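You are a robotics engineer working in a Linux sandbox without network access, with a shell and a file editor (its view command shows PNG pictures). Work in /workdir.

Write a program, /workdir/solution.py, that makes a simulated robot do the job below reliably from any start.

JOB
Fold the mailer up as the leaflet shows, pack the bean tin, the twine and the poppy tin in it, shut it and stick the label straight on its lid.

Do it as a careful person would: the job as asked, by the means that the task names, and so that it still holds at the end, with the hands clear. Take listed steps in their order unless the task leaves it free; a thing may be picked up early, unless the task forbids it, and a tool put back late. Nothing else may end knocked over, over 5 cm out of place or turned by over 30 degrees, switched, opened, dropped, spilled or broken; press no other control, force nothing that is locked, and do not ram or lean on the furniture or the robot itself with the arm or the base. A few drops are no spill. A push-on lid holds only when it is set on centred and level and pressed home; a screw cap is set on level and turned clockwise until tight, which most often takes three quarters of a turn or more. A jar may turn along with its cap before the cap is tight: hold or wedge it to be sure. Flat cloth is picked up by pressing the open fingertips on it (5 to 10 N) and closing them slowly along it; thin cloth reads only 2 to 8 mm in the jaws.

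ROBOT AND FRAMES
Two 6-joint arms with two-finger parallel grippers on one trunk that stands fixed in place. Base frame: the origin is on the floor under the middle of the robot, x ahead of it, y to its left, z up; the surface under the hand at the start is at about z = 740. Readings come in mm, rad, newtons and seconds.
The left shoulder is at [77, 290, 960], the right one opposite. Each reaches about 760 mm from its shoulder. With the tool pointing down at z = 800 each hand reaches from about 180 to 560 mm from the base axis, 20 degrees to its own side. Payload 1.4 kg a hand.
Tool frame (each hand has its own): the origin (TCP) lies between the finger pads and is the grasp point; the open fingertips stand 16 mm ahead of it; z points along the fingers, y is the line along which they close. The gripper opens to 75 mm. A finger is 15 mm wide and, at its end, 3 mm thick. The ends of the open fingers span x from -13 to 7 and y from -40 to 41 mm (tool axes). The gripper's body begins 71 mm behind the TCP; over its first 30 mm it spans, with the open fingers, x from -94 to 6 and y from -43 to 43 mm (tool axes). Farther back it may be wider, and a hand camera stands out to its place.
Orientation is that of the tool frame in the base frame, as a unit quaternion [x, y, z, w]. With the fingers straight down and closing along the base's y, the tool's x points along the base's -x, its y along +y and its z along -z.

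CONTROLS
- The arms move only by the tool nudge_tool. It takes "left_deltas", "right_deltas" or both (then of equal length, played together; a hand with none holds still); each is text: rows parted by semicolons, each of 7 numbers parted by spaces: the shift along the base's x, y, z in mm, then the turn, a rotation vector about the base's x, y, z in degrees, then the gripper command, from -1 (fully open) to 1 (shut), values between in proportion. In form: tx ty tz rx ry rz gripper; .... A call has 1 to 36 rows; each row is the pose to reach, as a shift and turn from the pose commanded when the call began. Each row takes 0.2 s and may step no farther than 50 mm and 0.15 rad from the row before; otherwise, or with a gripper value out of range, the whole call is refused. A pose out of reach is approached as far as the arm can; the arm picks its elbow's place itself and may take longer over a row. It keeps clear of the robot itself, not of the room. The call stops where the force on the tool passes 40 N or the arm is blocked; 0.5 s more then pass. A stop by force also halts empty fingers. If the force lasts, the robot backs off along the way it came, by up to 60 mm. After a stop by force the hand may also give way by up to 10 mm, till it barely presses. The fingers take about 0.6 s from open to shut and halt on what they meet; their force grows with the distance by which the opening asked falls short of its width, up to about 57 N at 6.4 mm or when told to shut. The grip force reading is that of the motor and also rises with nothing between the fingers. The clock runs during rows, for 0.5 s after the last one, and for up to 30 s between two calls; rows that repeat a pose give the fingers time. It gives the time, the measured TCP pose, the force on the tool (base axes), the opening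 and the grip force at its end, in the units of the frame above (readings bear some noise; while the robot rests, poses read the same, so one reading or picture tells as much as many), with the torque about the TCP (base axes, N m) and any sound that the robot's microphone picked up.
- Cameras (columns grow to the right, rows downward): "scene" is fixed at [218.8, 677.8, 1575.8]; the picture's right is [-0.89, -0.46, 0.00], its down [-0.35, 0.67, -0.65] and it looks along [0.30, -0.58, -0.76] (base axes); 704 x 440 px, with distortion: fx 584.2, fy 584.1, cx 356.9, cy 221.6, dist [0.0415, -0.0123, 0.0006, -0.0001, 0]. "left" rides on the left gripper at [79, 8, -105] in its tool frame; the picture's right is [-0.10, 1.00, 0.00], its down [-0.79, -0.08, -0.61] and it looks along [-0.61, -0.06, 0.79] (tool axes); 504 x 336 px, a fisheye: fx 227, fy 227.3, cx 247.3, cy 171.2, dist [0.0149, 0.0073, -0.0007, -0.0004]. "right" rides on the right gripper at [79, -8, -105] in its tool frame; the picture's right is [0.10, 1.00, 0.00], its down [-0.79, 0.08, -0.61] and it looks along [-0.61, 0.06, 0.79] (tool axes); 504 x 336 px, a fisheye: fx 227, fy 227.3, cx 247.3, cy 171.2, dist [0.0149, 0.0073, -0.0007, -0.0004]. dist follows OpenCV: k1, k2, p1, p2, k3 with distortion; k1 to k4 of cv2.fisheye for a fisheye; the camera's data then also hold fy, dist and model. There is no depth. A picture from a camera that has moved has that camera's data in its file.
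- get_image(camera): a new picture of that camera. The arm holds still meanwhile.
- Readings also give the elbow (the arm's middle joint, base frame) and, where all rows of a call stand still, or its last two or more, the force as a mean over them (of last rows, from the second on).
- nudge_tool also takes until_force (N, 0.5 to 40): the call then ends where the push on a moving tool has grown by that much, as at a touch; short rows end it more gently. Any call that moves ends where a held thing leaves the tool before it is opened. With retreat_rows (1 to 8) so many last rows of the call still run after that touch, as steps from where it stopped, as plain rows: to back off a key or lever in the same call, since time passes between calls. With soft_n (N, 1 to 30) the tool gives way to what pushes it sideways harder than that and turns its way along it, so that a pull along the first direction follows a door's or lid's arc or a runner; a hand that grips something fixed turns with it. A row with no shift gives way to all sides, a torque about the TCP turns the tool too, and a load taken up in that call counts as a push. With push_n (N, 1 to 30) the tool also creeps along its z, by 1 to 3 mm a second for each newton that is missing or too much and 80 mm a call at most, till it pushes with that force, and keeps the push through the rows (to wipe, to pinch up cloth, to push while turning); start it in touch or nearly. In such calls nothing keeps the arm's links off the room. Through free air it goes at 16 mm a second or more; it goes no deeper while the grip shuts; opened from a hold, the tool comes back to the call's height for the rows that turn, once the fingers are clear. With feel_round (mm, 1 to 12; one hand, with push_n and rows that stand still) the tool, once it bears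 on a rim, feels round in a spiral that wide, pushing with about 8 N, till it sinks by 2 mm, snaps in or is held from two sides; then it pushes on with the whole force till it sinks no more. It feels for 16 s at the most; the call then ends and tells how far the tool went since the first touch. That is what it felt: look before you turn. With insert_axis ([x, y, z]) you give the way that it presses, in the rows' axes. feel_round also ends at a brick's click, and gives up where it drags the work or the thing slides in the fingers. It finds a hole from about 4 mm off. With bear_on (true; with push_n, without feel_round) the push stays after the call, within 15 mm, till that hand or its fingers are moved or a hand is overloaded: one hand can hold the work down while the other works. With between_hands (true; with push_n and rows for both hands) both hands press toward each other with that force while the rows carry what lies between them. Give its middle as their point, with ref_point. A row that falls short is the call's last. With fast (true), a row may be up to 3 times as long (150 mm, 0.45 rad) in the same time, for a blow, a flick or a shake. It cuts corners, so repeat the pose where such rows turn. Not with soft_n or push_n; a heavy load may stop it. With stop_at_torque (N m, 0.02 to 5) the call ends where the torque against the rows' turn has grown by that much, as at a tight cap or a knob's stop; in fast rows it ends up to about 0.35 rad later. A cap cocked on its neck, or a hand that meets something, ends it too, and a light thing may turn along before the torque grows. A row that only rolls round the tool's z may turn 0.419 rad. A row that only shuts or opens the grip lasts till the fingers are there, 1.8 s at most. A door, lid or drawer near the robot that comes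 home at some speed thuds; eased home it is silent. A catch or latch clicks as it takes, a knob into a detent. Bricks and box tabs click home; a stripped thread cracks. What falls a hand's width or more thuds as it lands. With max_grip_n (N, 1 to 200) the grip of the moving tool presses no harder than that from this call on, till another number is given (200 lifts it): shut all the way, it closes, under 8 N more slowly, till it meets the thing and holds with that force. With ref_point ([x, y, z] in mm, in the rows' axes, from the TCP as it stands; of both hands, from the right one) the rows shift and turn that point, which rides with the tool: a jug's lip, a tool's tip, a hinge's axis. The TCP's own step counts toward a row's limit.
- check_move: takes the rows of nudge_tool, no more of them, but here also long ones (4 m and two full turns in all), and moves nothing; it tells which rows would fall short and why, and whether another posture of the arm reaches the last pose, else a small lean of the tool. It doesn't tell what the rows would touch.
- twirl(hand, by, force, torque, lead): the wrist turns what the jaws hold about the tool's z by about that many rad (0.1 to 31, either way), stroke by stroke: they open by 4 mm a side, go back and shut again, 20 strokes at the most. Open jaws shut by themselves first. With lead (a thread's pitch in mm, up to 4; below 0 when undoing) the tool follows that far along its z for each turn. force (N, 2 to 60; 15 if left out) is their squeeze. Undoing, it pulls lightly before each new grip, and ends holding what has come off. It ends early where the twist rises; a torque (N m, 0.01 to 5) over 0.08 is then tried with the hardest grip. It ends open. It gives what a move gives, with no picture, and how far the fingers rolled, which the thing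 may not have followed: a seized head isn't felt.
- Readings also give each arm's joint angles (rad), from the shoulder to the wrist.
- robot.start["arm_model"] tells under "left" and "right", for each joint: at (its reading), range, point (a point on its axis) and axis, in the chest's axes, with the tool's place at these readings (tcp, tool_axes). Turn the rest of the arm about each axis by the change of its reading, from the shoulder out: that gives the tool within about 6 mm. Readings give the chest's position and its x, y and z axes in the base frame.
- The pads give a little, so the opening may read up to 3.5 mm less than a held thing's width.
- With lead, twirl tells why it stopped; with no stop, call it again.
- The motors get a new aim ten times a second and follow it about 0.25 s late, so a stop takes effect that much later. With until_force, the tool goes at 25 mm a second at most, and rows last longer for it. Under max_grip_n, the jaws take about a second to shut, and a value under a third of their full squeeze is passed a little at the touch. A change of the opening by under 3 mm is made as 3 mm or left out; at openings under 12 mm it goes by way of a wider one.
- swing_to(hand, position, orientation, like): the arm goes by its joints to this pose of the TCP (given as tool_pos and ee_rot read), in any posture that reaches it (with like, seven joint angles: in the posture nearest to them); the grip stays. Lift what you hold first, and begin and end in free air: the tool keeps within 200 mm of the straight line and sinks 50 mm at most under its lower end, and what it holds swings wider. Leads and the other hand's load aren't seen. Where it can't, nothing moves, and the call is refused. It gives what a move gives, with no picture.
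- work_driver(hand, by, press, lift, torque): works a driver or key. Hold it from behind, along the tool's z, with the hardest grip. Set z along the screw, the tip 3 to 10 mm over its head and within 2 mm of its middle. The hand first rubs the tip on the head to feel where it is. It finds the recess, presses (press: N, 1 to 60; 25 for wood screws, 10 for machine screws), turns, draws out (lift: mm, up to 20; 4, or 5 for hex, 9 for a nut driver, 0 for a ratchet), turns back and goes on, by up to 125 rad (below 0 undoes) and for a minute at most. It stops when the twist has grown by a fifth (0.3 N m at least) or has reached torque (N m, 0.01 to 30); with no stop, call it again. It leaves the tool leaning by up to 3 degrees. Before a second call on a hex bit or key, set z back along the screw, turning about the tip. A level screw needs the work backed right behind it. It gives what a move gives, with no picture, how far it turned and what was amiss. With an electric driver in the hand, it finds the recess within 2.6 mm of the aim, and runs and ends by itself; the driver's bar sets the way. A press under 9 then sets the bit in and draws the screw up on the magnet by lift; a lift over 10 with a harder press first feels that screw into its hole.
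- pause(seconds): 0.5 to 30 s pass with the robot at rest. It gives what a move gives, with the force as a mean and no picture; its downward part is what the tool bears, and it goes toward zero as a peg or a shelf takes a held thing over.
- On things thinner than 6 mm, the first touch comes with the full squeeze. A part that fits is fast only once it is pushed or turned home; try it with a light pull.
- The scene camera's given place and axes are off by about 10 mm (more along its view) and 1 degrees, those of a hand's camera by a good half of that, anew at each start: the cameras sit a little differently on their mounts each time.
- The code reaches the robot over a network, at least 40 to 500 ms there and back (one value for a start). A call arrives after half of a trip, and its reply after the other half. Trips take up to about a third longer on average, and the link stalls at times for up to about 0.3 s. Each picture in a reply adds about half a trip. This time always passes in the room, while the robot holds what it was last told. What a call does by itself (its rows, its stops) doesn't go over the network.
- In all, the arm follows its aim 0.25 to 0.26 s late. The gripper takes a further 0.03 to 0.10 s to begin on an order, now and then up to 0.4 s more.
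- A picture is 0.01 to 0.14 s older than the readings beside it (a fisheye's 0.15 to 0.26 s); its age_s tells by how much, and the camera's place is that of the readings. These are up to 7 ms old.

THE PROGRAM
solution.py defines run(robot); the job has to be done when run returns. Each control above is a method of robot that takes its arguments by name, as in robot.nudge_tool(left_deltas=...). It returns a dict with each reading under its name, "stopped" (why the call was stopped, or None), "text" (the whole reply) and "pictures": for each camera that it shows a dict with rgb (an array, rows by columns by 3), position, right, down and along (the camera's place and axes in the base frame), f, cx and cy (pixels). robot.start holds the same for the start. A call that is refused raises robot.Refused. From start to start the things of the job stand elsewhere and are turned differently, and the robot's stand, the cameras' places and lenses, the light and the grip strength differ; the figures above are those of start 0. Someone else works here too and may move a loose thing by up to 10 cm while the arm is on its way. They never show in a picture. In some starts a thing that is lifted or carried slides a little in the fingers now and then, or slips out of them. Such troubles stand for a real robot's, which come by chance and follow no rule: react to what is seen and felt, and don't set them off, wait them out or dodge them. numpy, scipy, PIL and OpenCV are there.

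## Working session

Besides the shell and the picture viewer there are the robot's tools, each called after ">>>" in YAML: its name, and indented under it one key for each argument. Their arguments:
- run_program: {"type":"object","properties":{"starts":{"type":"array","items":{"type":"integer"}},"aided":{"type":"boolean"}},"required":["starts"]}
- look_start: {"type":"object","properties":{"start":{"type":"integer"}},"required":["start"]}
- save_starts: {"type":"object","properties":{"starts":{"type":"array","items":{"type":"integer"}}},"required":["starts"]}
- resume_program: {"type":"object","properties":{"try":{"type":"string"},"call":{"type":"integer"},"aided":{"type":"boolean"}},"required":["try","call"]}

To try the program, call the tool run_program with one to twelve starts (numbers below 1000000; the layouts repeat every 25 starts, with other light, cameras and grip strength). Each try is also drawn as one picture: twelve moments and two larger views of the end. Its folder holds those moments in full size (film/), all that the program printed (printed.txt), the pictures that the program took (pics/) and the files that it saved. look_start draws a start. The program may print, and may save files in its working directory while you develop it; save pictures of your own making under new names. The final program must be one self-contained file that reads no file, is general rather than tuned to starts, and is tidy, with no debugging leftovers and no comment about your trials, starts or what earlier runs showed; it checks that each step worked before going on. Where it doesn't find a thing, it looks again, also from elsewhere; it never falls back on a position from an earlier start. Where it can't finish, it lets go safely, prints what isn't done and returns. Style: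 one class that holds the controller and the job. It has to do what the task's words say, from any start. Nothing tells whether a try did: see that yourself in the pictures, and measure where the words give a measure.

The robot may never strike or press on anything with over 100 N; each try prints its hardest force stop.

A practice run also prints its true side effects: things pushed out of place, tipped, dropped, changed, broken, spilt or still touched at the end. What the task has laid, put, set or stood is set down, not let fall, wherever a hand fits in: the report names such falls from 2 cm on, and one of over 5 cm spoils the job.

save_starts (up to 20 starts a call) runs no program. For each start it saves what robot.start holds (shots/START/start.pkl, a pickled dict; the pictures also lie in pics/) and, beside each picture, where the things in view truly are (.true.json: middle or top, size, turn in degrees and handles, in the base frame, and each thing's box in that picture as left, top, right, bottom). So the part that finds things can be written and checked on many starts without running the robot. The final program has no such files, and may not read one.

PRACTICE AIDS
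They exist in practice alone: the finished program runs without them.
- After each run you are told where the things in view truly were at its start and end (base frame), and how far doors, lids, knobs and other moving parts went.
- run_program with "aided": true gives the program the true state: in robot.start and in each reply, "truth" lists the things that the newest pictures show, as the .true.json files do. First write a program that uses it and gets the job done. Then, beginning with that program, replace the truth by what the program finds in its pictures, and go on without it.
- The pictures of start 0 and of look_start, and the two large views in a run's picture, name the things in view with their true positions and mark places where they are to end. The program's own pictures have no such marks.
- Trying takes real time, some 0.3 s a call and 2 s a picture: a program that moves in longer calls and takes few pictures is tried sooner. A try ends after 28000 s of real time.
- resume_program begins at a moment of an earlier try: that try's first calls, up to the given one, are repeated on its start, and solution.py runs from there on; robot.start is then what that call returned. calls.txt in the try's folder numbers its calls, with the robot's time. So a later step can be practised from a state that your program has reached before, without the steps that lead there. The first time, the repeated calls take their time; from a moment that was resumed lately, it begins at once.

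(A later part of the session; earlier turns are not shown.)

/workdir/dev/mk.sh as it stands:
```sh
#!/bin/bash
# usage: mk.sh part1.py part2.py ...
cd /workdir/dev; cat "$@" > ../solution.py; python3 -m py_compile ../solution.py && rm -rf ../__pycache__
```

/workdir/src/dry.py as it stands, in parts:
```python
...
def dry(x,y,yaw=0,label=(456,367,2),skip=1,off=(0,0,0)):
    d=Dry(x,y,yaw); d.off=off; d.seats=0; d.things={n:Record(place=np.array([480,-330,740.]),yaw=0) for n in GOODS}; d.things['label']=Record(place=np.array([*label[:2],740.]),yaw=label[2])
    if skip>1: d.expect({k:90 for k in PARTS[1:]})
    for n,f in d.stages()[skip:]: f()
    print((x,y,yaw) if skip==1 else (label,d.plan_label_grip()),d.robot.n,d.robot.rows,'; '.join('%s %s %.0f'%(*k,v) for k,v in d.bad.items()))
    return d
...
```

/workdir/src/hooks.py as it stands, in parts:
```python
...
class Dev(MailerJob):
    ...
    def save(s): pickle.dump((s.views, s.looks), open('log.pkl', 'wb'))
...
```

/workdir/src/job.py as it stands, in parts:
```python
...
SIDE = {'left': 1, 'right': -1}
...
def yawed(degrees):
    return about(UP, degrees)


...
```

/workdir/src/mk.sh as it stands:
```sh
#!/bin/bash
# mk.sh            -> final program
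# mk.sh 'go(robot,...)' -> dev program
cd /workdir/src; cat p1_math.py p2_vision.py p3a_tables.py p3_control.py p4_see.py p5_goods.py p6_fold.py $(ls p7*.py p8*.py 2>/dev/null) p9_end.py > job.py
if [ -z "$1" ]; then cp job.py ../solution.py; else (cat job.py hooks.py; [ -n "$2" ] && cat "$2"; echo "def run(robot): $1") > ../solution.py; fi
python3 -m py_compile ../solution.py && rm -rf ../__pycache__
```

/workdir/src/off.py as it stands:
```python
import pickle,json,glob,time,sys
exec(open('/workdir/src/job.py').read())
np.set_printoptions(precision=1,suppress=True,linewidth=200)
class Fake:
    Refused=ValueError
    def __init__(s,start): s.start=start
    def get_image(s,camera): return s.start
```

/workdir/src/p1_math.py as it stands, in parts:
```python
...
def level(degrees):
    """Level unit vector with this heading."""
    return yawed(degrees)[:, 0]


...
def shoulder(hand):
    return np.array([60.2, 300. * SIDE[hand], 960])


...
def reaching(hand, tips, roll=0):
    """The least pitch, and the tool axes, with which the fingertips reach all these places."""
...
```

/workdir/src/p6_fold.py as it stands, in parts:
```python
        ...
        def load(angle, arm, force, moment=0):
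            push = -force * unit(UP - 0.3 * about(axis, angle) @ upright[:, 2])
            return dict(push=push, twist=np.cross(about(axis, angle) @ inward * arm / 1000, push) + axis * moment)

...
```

```bash
cd /workdir/src; sed -n '/^def reaching/,/^$/p;/^def reach_margin/,/^$/p;/^def within_reach/,/^$/p;/^def leaning/,/^$/p;/^def panel_outlines/,/^$/p;/^def drawn/,/^$/p;/^def map_points/,/^$/p;/^def sample/,/^$/p;/^def flat_state/,/^$/p;/^MAP_/p;/^def shoulder/,/^$/p' p1_math.py p2_vision.py; cat p8_label.py | sed -n 1,75p
```

```text
def leaning(lean):
    """Tool axes for (ahead, inward, roll) of a left hand that points down; a matrix stays as it is."""
    if np.ndim(lean) == 2:
        return lean
    ahead, inward, roll = lean
    return about((-inward, -ahead, 0), 1) @ yawed(roll) @ np.diag([-1., 1, -1])

def shoulder(hand):
    return np.array([60.2, 300. * SIDE[hand], 960])

def reach_margin(hand, tip, turn):
    return inverse(hand, tip - turn @ TIP, turn)[1]

def reaching(hand, tips, roll=0):
    """The least pitch, and the tool axes, with which the fingertips reach all these places."""
    for pitch in range(10, 72, 4):
        turn = yawed(heading(tips[0] - shoulder(hand))) @ leaning((pitch, 0, roll))
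        if min(reach_margin(hand, tip, turn) for tip in tips) > 0.1:
            break
    return pitch, turn

def within_reach(hand, tip, turn):
    """These tool axes, tilted outward as far as the arm's reach demands."""
    axis = unit(np.cross(tip - shoulder(hand), UP))
    trials = (about(axis, tilt) @ turn for tilt in range(25))
    return next((trial for trial in trials if reach_margin(hand, tip, trial) > 0.02), turn)

def flat_state(x, y, yaw):
    return np.r_[x, y, TABLE + CARD / 2, 0, 0, yaw, np.zeros(len(PARTS))]

def panel_outlines(state):
    return [np.array([(x, y, 0) for x, y in outline]) @ turn.T + shift
            for (*_, outline), turn, shift in zip(PANELS.values(), *panel_frames(state))]

MAP_CORNER, MAP_CELL, MAP_SIZE = np.array([60., -620]), 4., (225, 320)
def sample(image, pixels):
    flat = np.asarray(pixels, np.float32).reshape(len(pixels), -1, 2)
    return cv2.remap(image, flat, None, cv2.INTER_LINEAR).reshape(pixels.shape[:-1])

def map_points():
    cells = np.stack(np.indices(MAP_SIZE), -1) * MAP_CELL + MAP_CORNER
    return np.dstack([cells, np.full(MAP_SIZE, TABLE)])

def drawn(outlines):
    """A map of the table with these outlines filled in."""
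    image = np.zeros(MAP_SIZE, np.uint8)
    for outline in outlines:
        cells = (np.asarray(outline)[:, :2] - MAP_CORNER) / MAP_CELL
        cv2.fillPoly(image, [np.round(cells[:, ::-1] * 16).clip(-3e4, 3e4).astype(np.int32)], 1, shift=4)
    return image


    # ------------------------------------------------------------ the label

    def label_grip(self, corner, roll, pitch):
        """Fingertips and tool axes for pinching the left (1) or right (-1) corner of the label's free edge."""
        label = self.things['label']
        frame = yawed(label.yaw)
        return label.place + frame @ (CORNER * [1, corner, 1]) + (FEEDER_HEIGHT + 1) * UP, frame @ pitched(pitch) @ leaning((0, 0, roll))

    def plan_label_grip(self):
        """The corner, roll and pitch that the left arm has most room for."""
        def merit(choice):
            (corner, roll, pitch), frame = choice, yawed(self.things['label'].yaw)
            tip, turn = self.label_grip(*choice)
            places = [tip + frame @ offset - turn @ TIP for offset in ((-26, 0, 50), (-24, 0, 3), (0, 0, 0), (3, -40 * corner, 110))]
            room = min(inverse('left', place, turn)[1] - (clear_of_trunk(place, turn)[0] - place)[0] / 50 for place in places)
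            return min(room, 0.15) - (62 - pitch) / 200 + 0.01 * corner - roll / 3000

        return max(((corner, roll, pitch) for corner in (1, -1) for roll in (-90, 90) for pitch in (62, 54, 46, 38, 30)), key=merit)

    def turn_mailer(self, corner, roll):
        """Turn the shut mailer clockwise, by one end of its front wall, till the left wrist can lay the label square on it."""
        def within_range():
            point = self.waypoint('left', label_arc(3, corner), pitched(62) @ leaning((0, 0, roll)))
            return reach_margin('left', point['tip'], point['turn']) > 0.1

        def push(attempt):
            start, share = np.array([-WALL_X - 6, 76, 22]), 0.4 if attempt else 1
            end = start + 125 * share * level(14)
            self.fly('left', start + [-25, 0, 120], (20, 8, -70), 0)
            self.move('left', step(start + [-25, 0, 40], pace=20), step(start - [11, 0, 0]), step(start, push=(2, 0, 0), pace=4),
                      step(end, pace=6), wait(3), step(end + [-28, 12, 8], push=NO_PUSH), step(end + [-50, 22, 120], pace=20))
            self.state[:2] += 88 * share * level(self.angle('yaw') - 5)[:2]
            self.expect({'yaw': self.angle('yaw') - 28 * share})
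            self.park('left')
            self.look('right')

        self.until('the shut mailer cannot be turned', within_range, push)

    def approach_label(self):
        """Stand over the label till the hand's camera confirms its place; gives the grip."""
        for _ in range(4):
            before, grip = self.things['label'], self.plan_label_grip()
            self.turn_mailer(*grip[:2])
            tip, turn = self.label_grip(*grip)
            self.travel('left', tip + yawed(before.yaw) @ [-10, 0, 110], turn, 30)
            seen = self.spot(self.see('left'), 'label')
            if seen and np.linalg.norm(seen.place - before.place) < 12 and abs(seen.yaw - before.yaw) < 6:
                return grip
            self.spread_arms()
            self.find('label')
            if np.linalg.norm(self.things['label'].place - before.place) < 5:
                self.travel('left', tip + yawed(before.yaw) @ [-10, 0, 110], turn, 30)
                return grip
        raise RuntimeError('the label does not show clearly')

    def peel_label(self, corner, roll, pitch):
        """Pinch a corner and peel it up and inward."""
        hand, frame = 'left', yawed(self.things['label'].yaw)
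        tip, turn = self.label_grip(corner, roll, pitch)
        self.glide(hand, dict(tip=tip + frame @ [-26, 0, 50], pace=15), dict(tip=tip + frame @ [-24, 0, 3], pace=8), dict(rows=2))
        tip = tip - 0.5 * (self.pose(hand)[0] - self.arms[hand].goal[0])
        self.glide(hand, dict(tip=tip, pace=4), dict(rows=2), dict(gap=0, rows=6), max_grip_n=30)
        tip = self.pose(hand)[0]
        self.glide(hand, *(one for up, inward in PEEL for one in (dict(tip=tip + frame @ [3, -inward * corner, up], pace=5), dict(rows=3))))

    def label_on_lid(self):
        """Place and yaw of the label in the mailer's frame, judged by its far edge; None if there is no label."""
        self.look('right', LABEL_VIEW)
        view, (origin, axes) = self.see('right'), self.site('left')
        rows, columns = np.nonzero(colour_of(view, 'label')[0])
        x, y = axes[:2, :2].T @ (onto_level(view, sight_lines(view, np.c_[columns, rows]), TABLE + LID_HEIGHT + 5) - origin[:2]).T
        far = (x > 12) & (x < WALL_X + 2) & (np.abs(y) < 88)
        if far.sum() < 200:
            return None
```

```bash
cd /workdir/src; cat > x13.py <<'E'
exec(open('/workdir/src/off.py').read())
from scipy.optimize import least_squares
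D=pickle.load(open('drags.pkl','rb'))
def sim(o,c,cx,dead,n=20):
    yaw=np.radians(o['s0'][2]); e=lambda a:np.array([np.cos(a),np.sin(a)])
    C=o['s0'][:2]+cx*e(yaw); p=o['start'].copy(); d=o['got']-p; d=d*(1-dead/np.linalg.norm(d))/n; r=p-C
    for k in range(n):
        w=(r[0]*d[1]-r[1]*d[0])/(r@r+c*c); yaw+=w; p=p+d; r=np.array([[np.cos(w),-np.sin(w)],[np.sin(w),np.cos(w)]])@r
    C=p-r; return np.r_[C-cx*e(yaw),np.degrees(yaw)]
def res(v): return np.concatenate([(sim(o,*v)-o['s1'])*[1,1,4] for o in D])
f=least_squares(res,[180,62,3],loss='soft_l1',f_scale=5); print(f.x,np.sqrt(np.mean(res(f.x)**2)),np.sqrt(np.mean(res([180,62,3])**2)))
for o in D:
    e=sim(o,*f.x)-o['s1']
    if np.abs(e*[1,1,4]).max()>12: print(o['run'],o['c'],e,np.linalg.norm(o['got']-o['start']))
E
python3 x13.py
cat > x14.py <<'E'
__name__='x'
exec(open('/workdir/src/dry.py').read())
import matplotlib; matplotlib.use('Agg'); import matplotlib.pyplot as plt
E
python3 -c "import matplotlib" ; sed -n '/^def clear_of_trunk/,/^$/p' p1_math.py
```

```text
[201.   53.2  14.4] 13.7794343504408 15.991473330332083
094_start0 95 [-32.2 -25.   -4.6] 225.65248168441727
094_start11 95 [  7.1 -18.8  -0.6] 122.98972758998293
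094_start4 97 [-21.5  -5.5  -6. ] 175.67050772831445
094_start5 113 [ -5.7 -15.1   0.9] 175.47998392949393
096_start27 98 [ 6.3 -0.9  3.9] 99.47699517372934
096_start28 91 [ -6.8 -11.1   7.5] 146.7933962823775
096_start28 102 [ -4.5 -14.2   4.1] 89.30255549768974
096_start30 96 [ -9.8 -16.3   1.2] 173.08852245824008
096_start35 88 [-12.3 -10.3   0.6] 76.60063742982362
099_start29 103 [-20.9  -6.3  -5.8] 173.32050850608806
103_start15 109 [  66.1 -126.7    1.6] 554.0861390412574
103_start15 122 [-23.3  14.1  12.2] 350.9134472170137
103_start15 133 [-10.8  -8.    3.9] 177.82443483962925
103_start15 144 [-13.7 -17.5   1.4] 114.04724219603716
103_start16 94 [13.8 -3.6 -1.2] 82.59920158396724
def clear_of_trunk(place, turn):
    """The nearest pose ahead in which the hand is off the robot's trunk."""
    corners = place + HAND_CORNERS @ turn.T
    inside = np.minimum(TRUNK_FRONT - corners[:, 0], TRUNK_TOP - corners[:, 2])
    return place + [max(0, inside.max()), 0, 0], turn
Traceback (most recent call last):
  File "<string>", line 1, in <module>
    import matplotlib
ModuleNotFoundError: No module named 'matplotlib'
```

```bash
cd /workdir/src; cat > x13.py <<'E'
exec(open('/workdir/src/off.py').read())
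from scipy.optimize import least_squares
D=[o for o in pickle.load(open('drags.pkl','rb')) if o['c']<200]
def sim(o,c,cx,dead,share,n=20):
    yaw=np.radians(o['s0'][2]); e=lambda a:np.array([np.cos(a),np.sin(a)])
    C=o['s0'][:2]+cx*e(yaw); p=o['start'].copy(); d=o['got']-p; d=share*d*(1-dead/np.linalg.norm(d))/n; r=p-C
    for k in range(n):
        w=(r[0]*d[1]-r[1]*d[0])/(r@r+c*c); yaw+=w; p=p+d; r=np.array([[np.cos(w),-np.sin(w)],[np.sin(w),np.cos(w)]])@r
    C=p-r; return np.r_[C-cx*e(yaw),np.degrees(yaw)]
def res(v): return np.concatenate([(sim(o,*v)-o['s1'])*[1,1,4] for o in D])
f=least_squares(res,[180,62,3,0.9],loss='soft_l1',f_scale=5); print(f.x.round(2).tolist(),np.sqrt(np.mean(res(f.x)**2)))
for o in D:
    e=sim(o,*f.x)-o['s1']
    if np.abs(e*[1,1,4]).max()>12: print(o['run'],o['c'],e,round(np.linalg.norm(o['got']-o['start'])),(o['s1']-o['s0']).round())
E
python3 x13.py
cat > x14.py <<'E'
__name__='x'
exec(open('/workdir/src/dry.py').read())
d=dry(390,-30)
from collections import defaultdict
P=defaultdict(list)
for tag,hand,poses,other,js,oj,st in d.log:
    axes=yawed(st[5])*[1,SIDE[hand],1]; o=np.r_[st[:2],740]
    for p,R,g in poses:
        half=(1-g)*37.5/2+3
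        C=np.array([(x,y,z) for xs,hf,zs in (((-10,4),half,(16,)),((-30,7),half+10,(-30,)),((-94,7),60,(-62,-72)),((-94,6),43,(-101,-180)),((71,101),21,(-99,-127))) for x in xs for y in(-hf,hf) for z in zs],float)
        W=(p+C@R.T-o)@axes
        pts=[np.linspace(a,b,8) for i,a in enumerate(W[:-8]) for b in W[i+1:-8]]+[W[-8:]]
        P[tag,hand].append(np.vstack(pts))
for (tag,hand),L in P.items():
    if hand!='left': continue
    W=np.vstack(L); W=W[W[:,2]<88]
    if not len(W) or W[:,1].max()<150: continue
    print(tag,hand,' '.join('%d:%d'%(x,W[(W[:,0]>=x)&(W[:,0]<x+30),1].max()) for x in range(-210,330,30) if ((W[:,0]>=x)&(W[:,0]<x+30)).any()))
E
./mk.sh; time python3 x14.py
```

```text
[196.35, 49.48, 1.97, 0.78] 10.073657726889186
094_start0 95 [-14.3  -5.8  -1.2] 226 [-51. -64. -21.]
094_start5 113 [-12.4   4.4   2.9] 175 [ 45. -87. -19.]
096_start27 98 [ 9.7 -6.1  5. ] 99 [-35.  53. -15.]
096_start28 91 [-10.8 -25.    5.8] 147 [25. 94.  9.]
096_start28 102 [-2.1 -8.4  3.4] 89 [-21. -49.   4.]
096_start30 96 [-15.7   2.7   3.2] 173 [ 45. -84. -20.]
103_start15 109 [ 72.6 -53.1 -10.9] 554 [ -31. -257.   57.]
103_start15 122 [  1.9 -28.9   6.2] 351 [-115.  173.   30.]
103_start15 133 [-29.7 -13.4   1.3] 178 [111.  35.  17.]
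(390, -30, 0) 351 3784 prise r j4 0; rise l tilt 1; swing_lid_shut l span 0
prise left -180:253 -150:253 -120:255 -90:289 -60:294 -30:296 0:297 30:299 60:300
grip left -180:250 -150:251 -120:249 -90:291 -60:292 -30:292 0:292 30:293 60:291
hold_down left -60:275 -30:275 0:276 30:276 60:277 90:75
bear_down left -180:253 -150:253 -120:249 -90:290 -60:291 -30:291 0:291 30:291 60:183 90:102
rise left -150:246 -120:246 -90:86 -60:283 -30:283 0:284 30:284 60:277 90:90
fold_ear left -180:216 -150:257 -120:289 -90:311 -60:318 -30:300 0:319 30:317 60:303 90:315 120:318 150:331 180:321
raise_strip left -150:335 -120:336 -60:380 -30:369 0:380 30:371 60:378
roll_strip left -150:289 -120:285 -60:340 -30:339 0:339 30:336 60:334
seat_strip left -60:158 -30:148 0:144
press_ridge left -120:131 -90:156 -60:184 -30:188 0:151
straddle_strip left -150:227 -120:226 -60:268 -30:269 0:266 30:264
fold_wing left 0:259 30:259 60:251
peel_label left -120:447 -90:450 -60:452 -30:453 0:453 30:453 60:452
real	0m18.321s
user	0m17.530s
sys	0m0.327s
```

```bash
cd /workdir/src; sed -i 's/W\[:,2\]<88/W[:,2]<ZZ/; s/^for (tag,hand),L in P.items():/for ZZ,(tag,hand),L in [(z,k,v) for z in (78,) for k,v in P.items()]:/' x14.py; cat >> x14.py <<'E'
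for a in((375,-125),(392,-150),(392,-205)): dry(*a)
E
python3 x14.py; ls ../runs/103_start14/pics | wc -l; python3 - <<'E'
import pickle
V,L=pickle.load(open('/workdir/runs/103_start14/log.pkl','rb'))
print([(v['call'],v['index'],v['camera']) for v in V if 55<v['call']<80 or 285<v['call']<335])
E
```

```text
(390, -30, 0) 351 3784 prise r j4 0; rise l tilt 1; swing_lid_shut l span 0
prise left -180:253 -150:253 -120:184 -90:289 -60:294 -30:296 0:297 30:298 60:168
grip left -180:250 -150:251 -120:249 -90:291 -60:292 -30:292 0:292 30:293 60:290
hold_down left -60:274 -30:275 0:276 30:276 60:277 90:69
bear_down left -180:253 -150:253 -120:112 -90:290 -60:291 -30:291 0:291 30:291 60:183 90:98
rise left -120:83 -90:83 -60:283 -30:283 0:284 30:284 60:277 90:87
fold_ear left -180:213 -150:214 -120:289 -90:303 -60:310 -30:293 0:315 30:309 60:297 90:306 120:316 150:322 180:311
raise_strip left -150:334 -120:335 -60:374 -30:369 0:375 30:370 60:374
roll_strip left -150:190 -120:192 -60:331 -30:329 0:326 30:325 60:323
seat_strip left -60:150 -30:147 0:137
press_ridge left -120:129 -90:156 -60:175 -30:179
straddle_strip left -60:257 -30:261 0:250 30:257
fold_wing left 0:259 30:259 60:251
peel_label left -90:450 -60:452 -30:452 0:452 30:452
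(375, -125, 0) 351 3797 prise l tilt 5; prise l j4 0; hold_down l tilt 6; hold_down l span 0; bear_down l tilt 3; rise l tilt 3; rise l span 0; reach_behind_lid r span 0; fold_back_wall r tilt 1; reach_behind_lid r tilt 5; nudge r tilt 5; swing_lid_shut l span 0
(392, -150, 0) 351 3788 prise l tilt 11; hold_down l tilt 12; bear_down l tilt 10; rise l tilt 10; reach_behind_lid r tilt 9; reach_behind_lid r span 0; fold_back_wall r tilt 6; fold_ear r tilt 1; nudge r span 0; nudge r tilt 8; swing_lid_shut l span 0
(392, -205, 0) 351 3796 act r j4 0; prise l tilt 22; hold_down l tilt 20; bear_down l tilt 18; look r j4 0; rise l tilt 18; rise l span 0; reach_behind_lid r tilt 19; fold_back_wall r tilt 14; fold_back_wall r j4 0; fold_ear r j6 3; fold_ear r tilt 9; raise_strip r tilt 5; reach_behind_lid r j4 0; nudge r tilt 17; nudge r j4 0; roll_strip r tilt 5; roll_wall r j4 0; swing_lid_shut l span 0
438
[(58, 22, 'scene'), (60, 23, 'right'), (63, 24, 'scene'), (64, 25, 'scene'), (65, 26, 'scene'), (66, 27, 'scene'), (68, 28, 'left'), (71, 29, 'right'), (289, 87, 'right'), (290, 88, 'left'), (291, 89, 'scene'), (299, 90, 'right'), (300, 91, 'left'), (301, 92, 'scene'), (309, 93, 'left'), (310, 94, 'right'), (311, 95, 'scene'), (319, 96, 'left'), (320, 97, 'right'), (321, 98, 'scene'), (331, 99, 'left'), (332, 100, 'right'), (333, 101, 'scene')]
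```

```bash
cd /workdir/runs/103_start14/pics; ls | sed -n '45,60p' | tr '\n' ' '; python3 - <<'E'
from PIL import Image
import glob
f=sorted(glob.glob('*.png'))
im=[Image.open(f[i]) for i in (28+3,89+3,101+3)] if len(f)>104 else []
print(f[:4],len(f))
fs=[x for x in f]
a=[Image.open(fs[i]) for i in (28,88,89,101)]
W=Image.new('RGB',(1408,800))
W.paste(a[0],(0,0));W.paste(a[1],(704,0));W.paste(a[2],(0,350));W.paste(a[3],(704,350));W.save('/tmp/m.png')
E
```

```text
064_left.json 064_left.png 068_left.json 068_left.png 070_left.json 070_left.png 077_scene.json 077_scene.png 079_right.json 079_right.png 083_scene.json 083_scene.png 084_scene.json 084_scene.png 085_scene.json 085_scene.png ['000_left.png', '000_right.png', '000_scene.png', '007_scene.png'] 219
```

View /tmp/m.png

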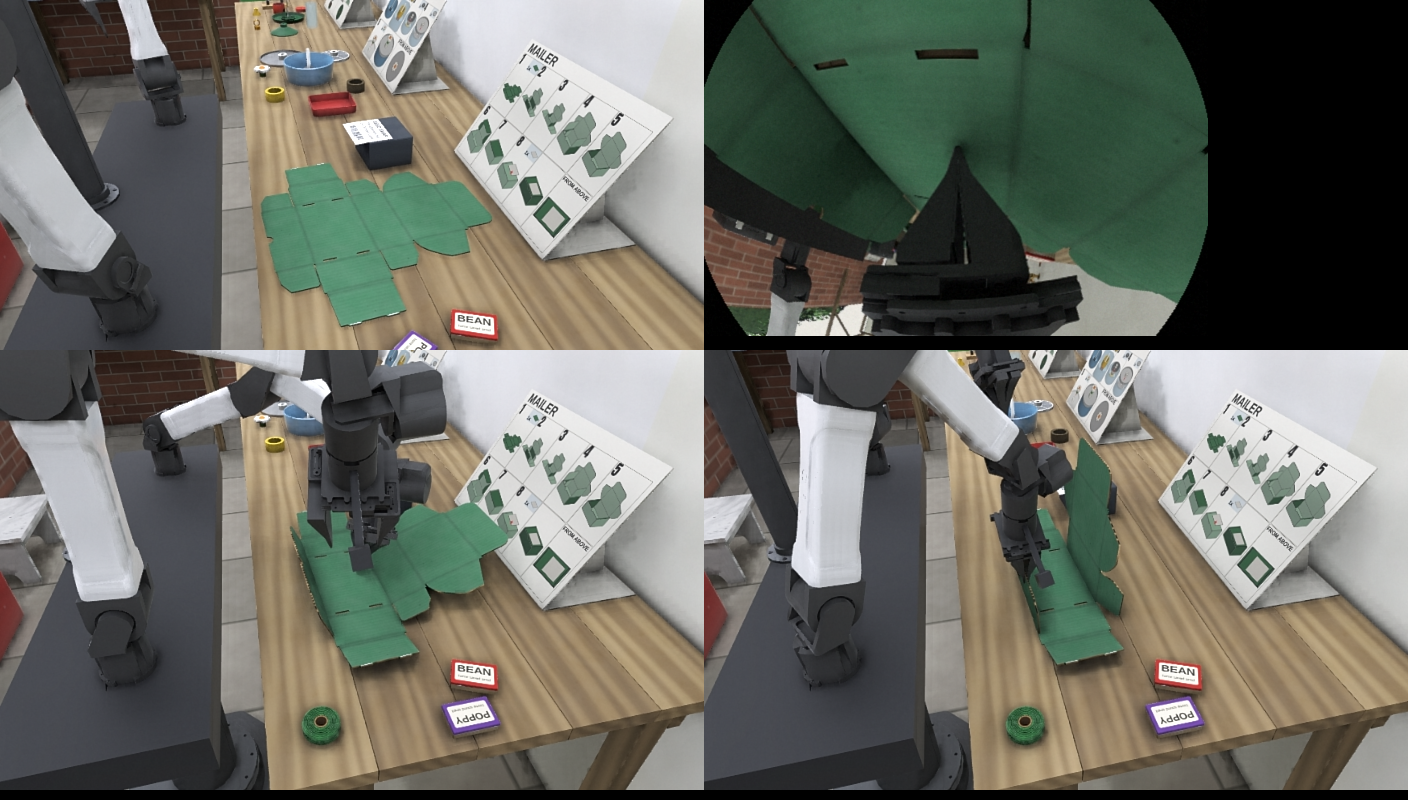

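```bash
cd /workdir/src; cp -r /workdir/src /workdir/src_bak103; python3 - <<'E'
exec(open('/workdir/src/off.py').read())
for d in (200,230,260,300,400,480,500,520,540,560,580,600,620,640):
    print(d,[reaching('right',[shoulder('right')*[1,1,0]+d*level(h)+[0,0,z] for z in(743,803)])[0] for h in(0,30,60)],end='; ')
E
sed -n '/^def level/,/^$/p;/^def wrapped/,/^$/p;/^def heading/,/^$/p;/^def unit/,/^$/p' p1_math.py; sed -n 1,20p p1_math.py; grep -n "feeder_side\|work_y\|work_x" p*.py | cut -c1-120
```

```text
200 [10, 10, 10]; 230 [10, 10, 10]; 260 [10, 10, 10]; 300 [10, 10, 10]; 400 [10, 10, 10]; 480 [10, 10, 10]; 500 [10, 10, 10]; 520 [14, 14, 14]; 540 [18, 18, 18]; 560 [22, 22, 22]; 580 [26, 26, 26]; 600 [30, 30, 30]; 620 [34, 34, 34]; 640 [38, 38, 38]; def unit(vector):
    return np.asarray(vector, float) / (np.linalg.norm(vector) + 1e-12)

def heading(vector):
    return np.degrees(np.arctan2(vector[1], vector[0]))

def wrapped(degrees, period=360):
    return (degrees + period / 2) % period - period / 2

def level(degrees):
    """Level unit vector with this heading."""
    return yawed(degrees)[:, 0]

"""Fold the mailer, pack the bean tin, the twine and the poppy tin, shut it and label it.

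Lengths are in mm, forces in N, joint angles in rad, all other angles in degrees.
The arms are soft and sit some degrees off their readings, so they are first calibrated
on the flat mailer; the mailer itself is followed by fitting a folding model to pictures.
"""
import re
from contextlib import suppress
from types import SimpleNamespace as Record

import cv2
import numpy as np
from scipy.spatial.transform import Rotation
from scipy.stats import theilslopes

HANDS = ('left', 'right')
SIDE = {'left': 1, 'right': -1}
OTHER = {'left': 'right', 'right': 'left'}
TABLE = 740.
UP = np.array([0, 0, 1.])
p6_fold.py:9:        self.feeder_side = self.footprint('label')[:, 1].min()
p6_fold.py:10:        self.work_x = min(392, self.table.near + 112) if self.table.near > 235 else min(375, self.table.fa
p6_fold.py:11:        self.work_y = np.clip(self.feeder_side - 285, -60, 0)
p6_fold.py:12:        swept = [np.add(HAND_ROOM, [x, self.work_y]) for x in (self.work_x, 400)]
p6_fold.py:13:        for state in np.linspace(self.state, flat_state(self.work_x, self.work_y, 0), 12):
p6_fold.py:19:        self.bring(self.work_x, self.work_y)
p6_fold.py:139:            if not self.near(self.work_x, self.work_y, (22, 26, 7)):
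p6_fold.py:140:                self.bring(self.work_x, self.work_y)
p6_fold.py:154:        self.bring(np.clip(self.angle('x'), 372, 390), self.work_y)
p6_fold.py:236:        x, y = np.clip(self.table.near + 64, 388, 396), self.work_y if y is None else y
p6_fold.py:427:        self.hold_front_wall('right', min(self.work_y, self.feeder_side - 360))
```

```bash
cd /workdir/src; cat sub.py; sed -n '/^def drawn/,/^def table_top/p' p2_vision.py | head -40; tail -32 p1_math.py
```

```text
def sub(f,a,b):
    s=open('/workdir/src/'+f).read(); assert s.count(a)==1,(f,a,s.count(a)); open('/workdir/src/'+f,'w').write(s.replace(a,b))
def drawn(outlines):
    """A map of the table with these outlines filled in."""
    image = np.zeros(MAP_SIZE, np.uint8)
    for outline in outlines:
        cells = (np.asarray(outline)[:, :2] - MAP_CORNER) / MAP_CELL
        cv2.fillPoly(image, [np.round(cells[:, ::-1] * 16).clip(-3e4, 3e4).astype(np.int32)], 1, shift=4)
    return image


def from_above(view, layer):
    return sample(np.float32(layer), project(view, map_points()))


def table_top(view):

def panel_frames(state):
    """For each panel, the turn and shift that take points of the flat blank to the room."""
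    root = yawed(state[5]) @ about((state[3], state[4], 0), 1), state[:3]
    frames = []
    for parent, point, axis, angle in zip(PARENTS, CREASE_POINTS, CREASE_AXES, state[6:]):
        turn, shift = root if parent is None else frames[parent]
        fold = about(axis, angle)
        frames.append((turn @ fold, shift + turn @ (point - fold @ point)))
    return np.array([turn for turn, _ in frames]), np.array([shift for _, shift in frames])


def panel(name, **angles):
    """Turn and shift of a middle or left panel in the mailer's own frame, folded by the named angles."""
    state = np.zeros(len(SLOT))
    for crease, angle in angles.items():
        state[SLOT.get(crease) or SLOT['left ' + crease]] = angle
    turns, shifts = panel_frames(state)
    k = PARTS.index(name if name in PANELS else 'left ' + name)
    return turns[k], shifts[k]


def on_panel(name, point, **angles):
    turn, shift = panel(name, **angles)
    return turn @ point + shift


def panel_outlines(state):
    return [np.array([(x, y, 0) for x, y in outline]) @ turn.T + shift
            for (*_, outline), turn, shift in zip(PANELS.values(), *panel_frames(state))]
```

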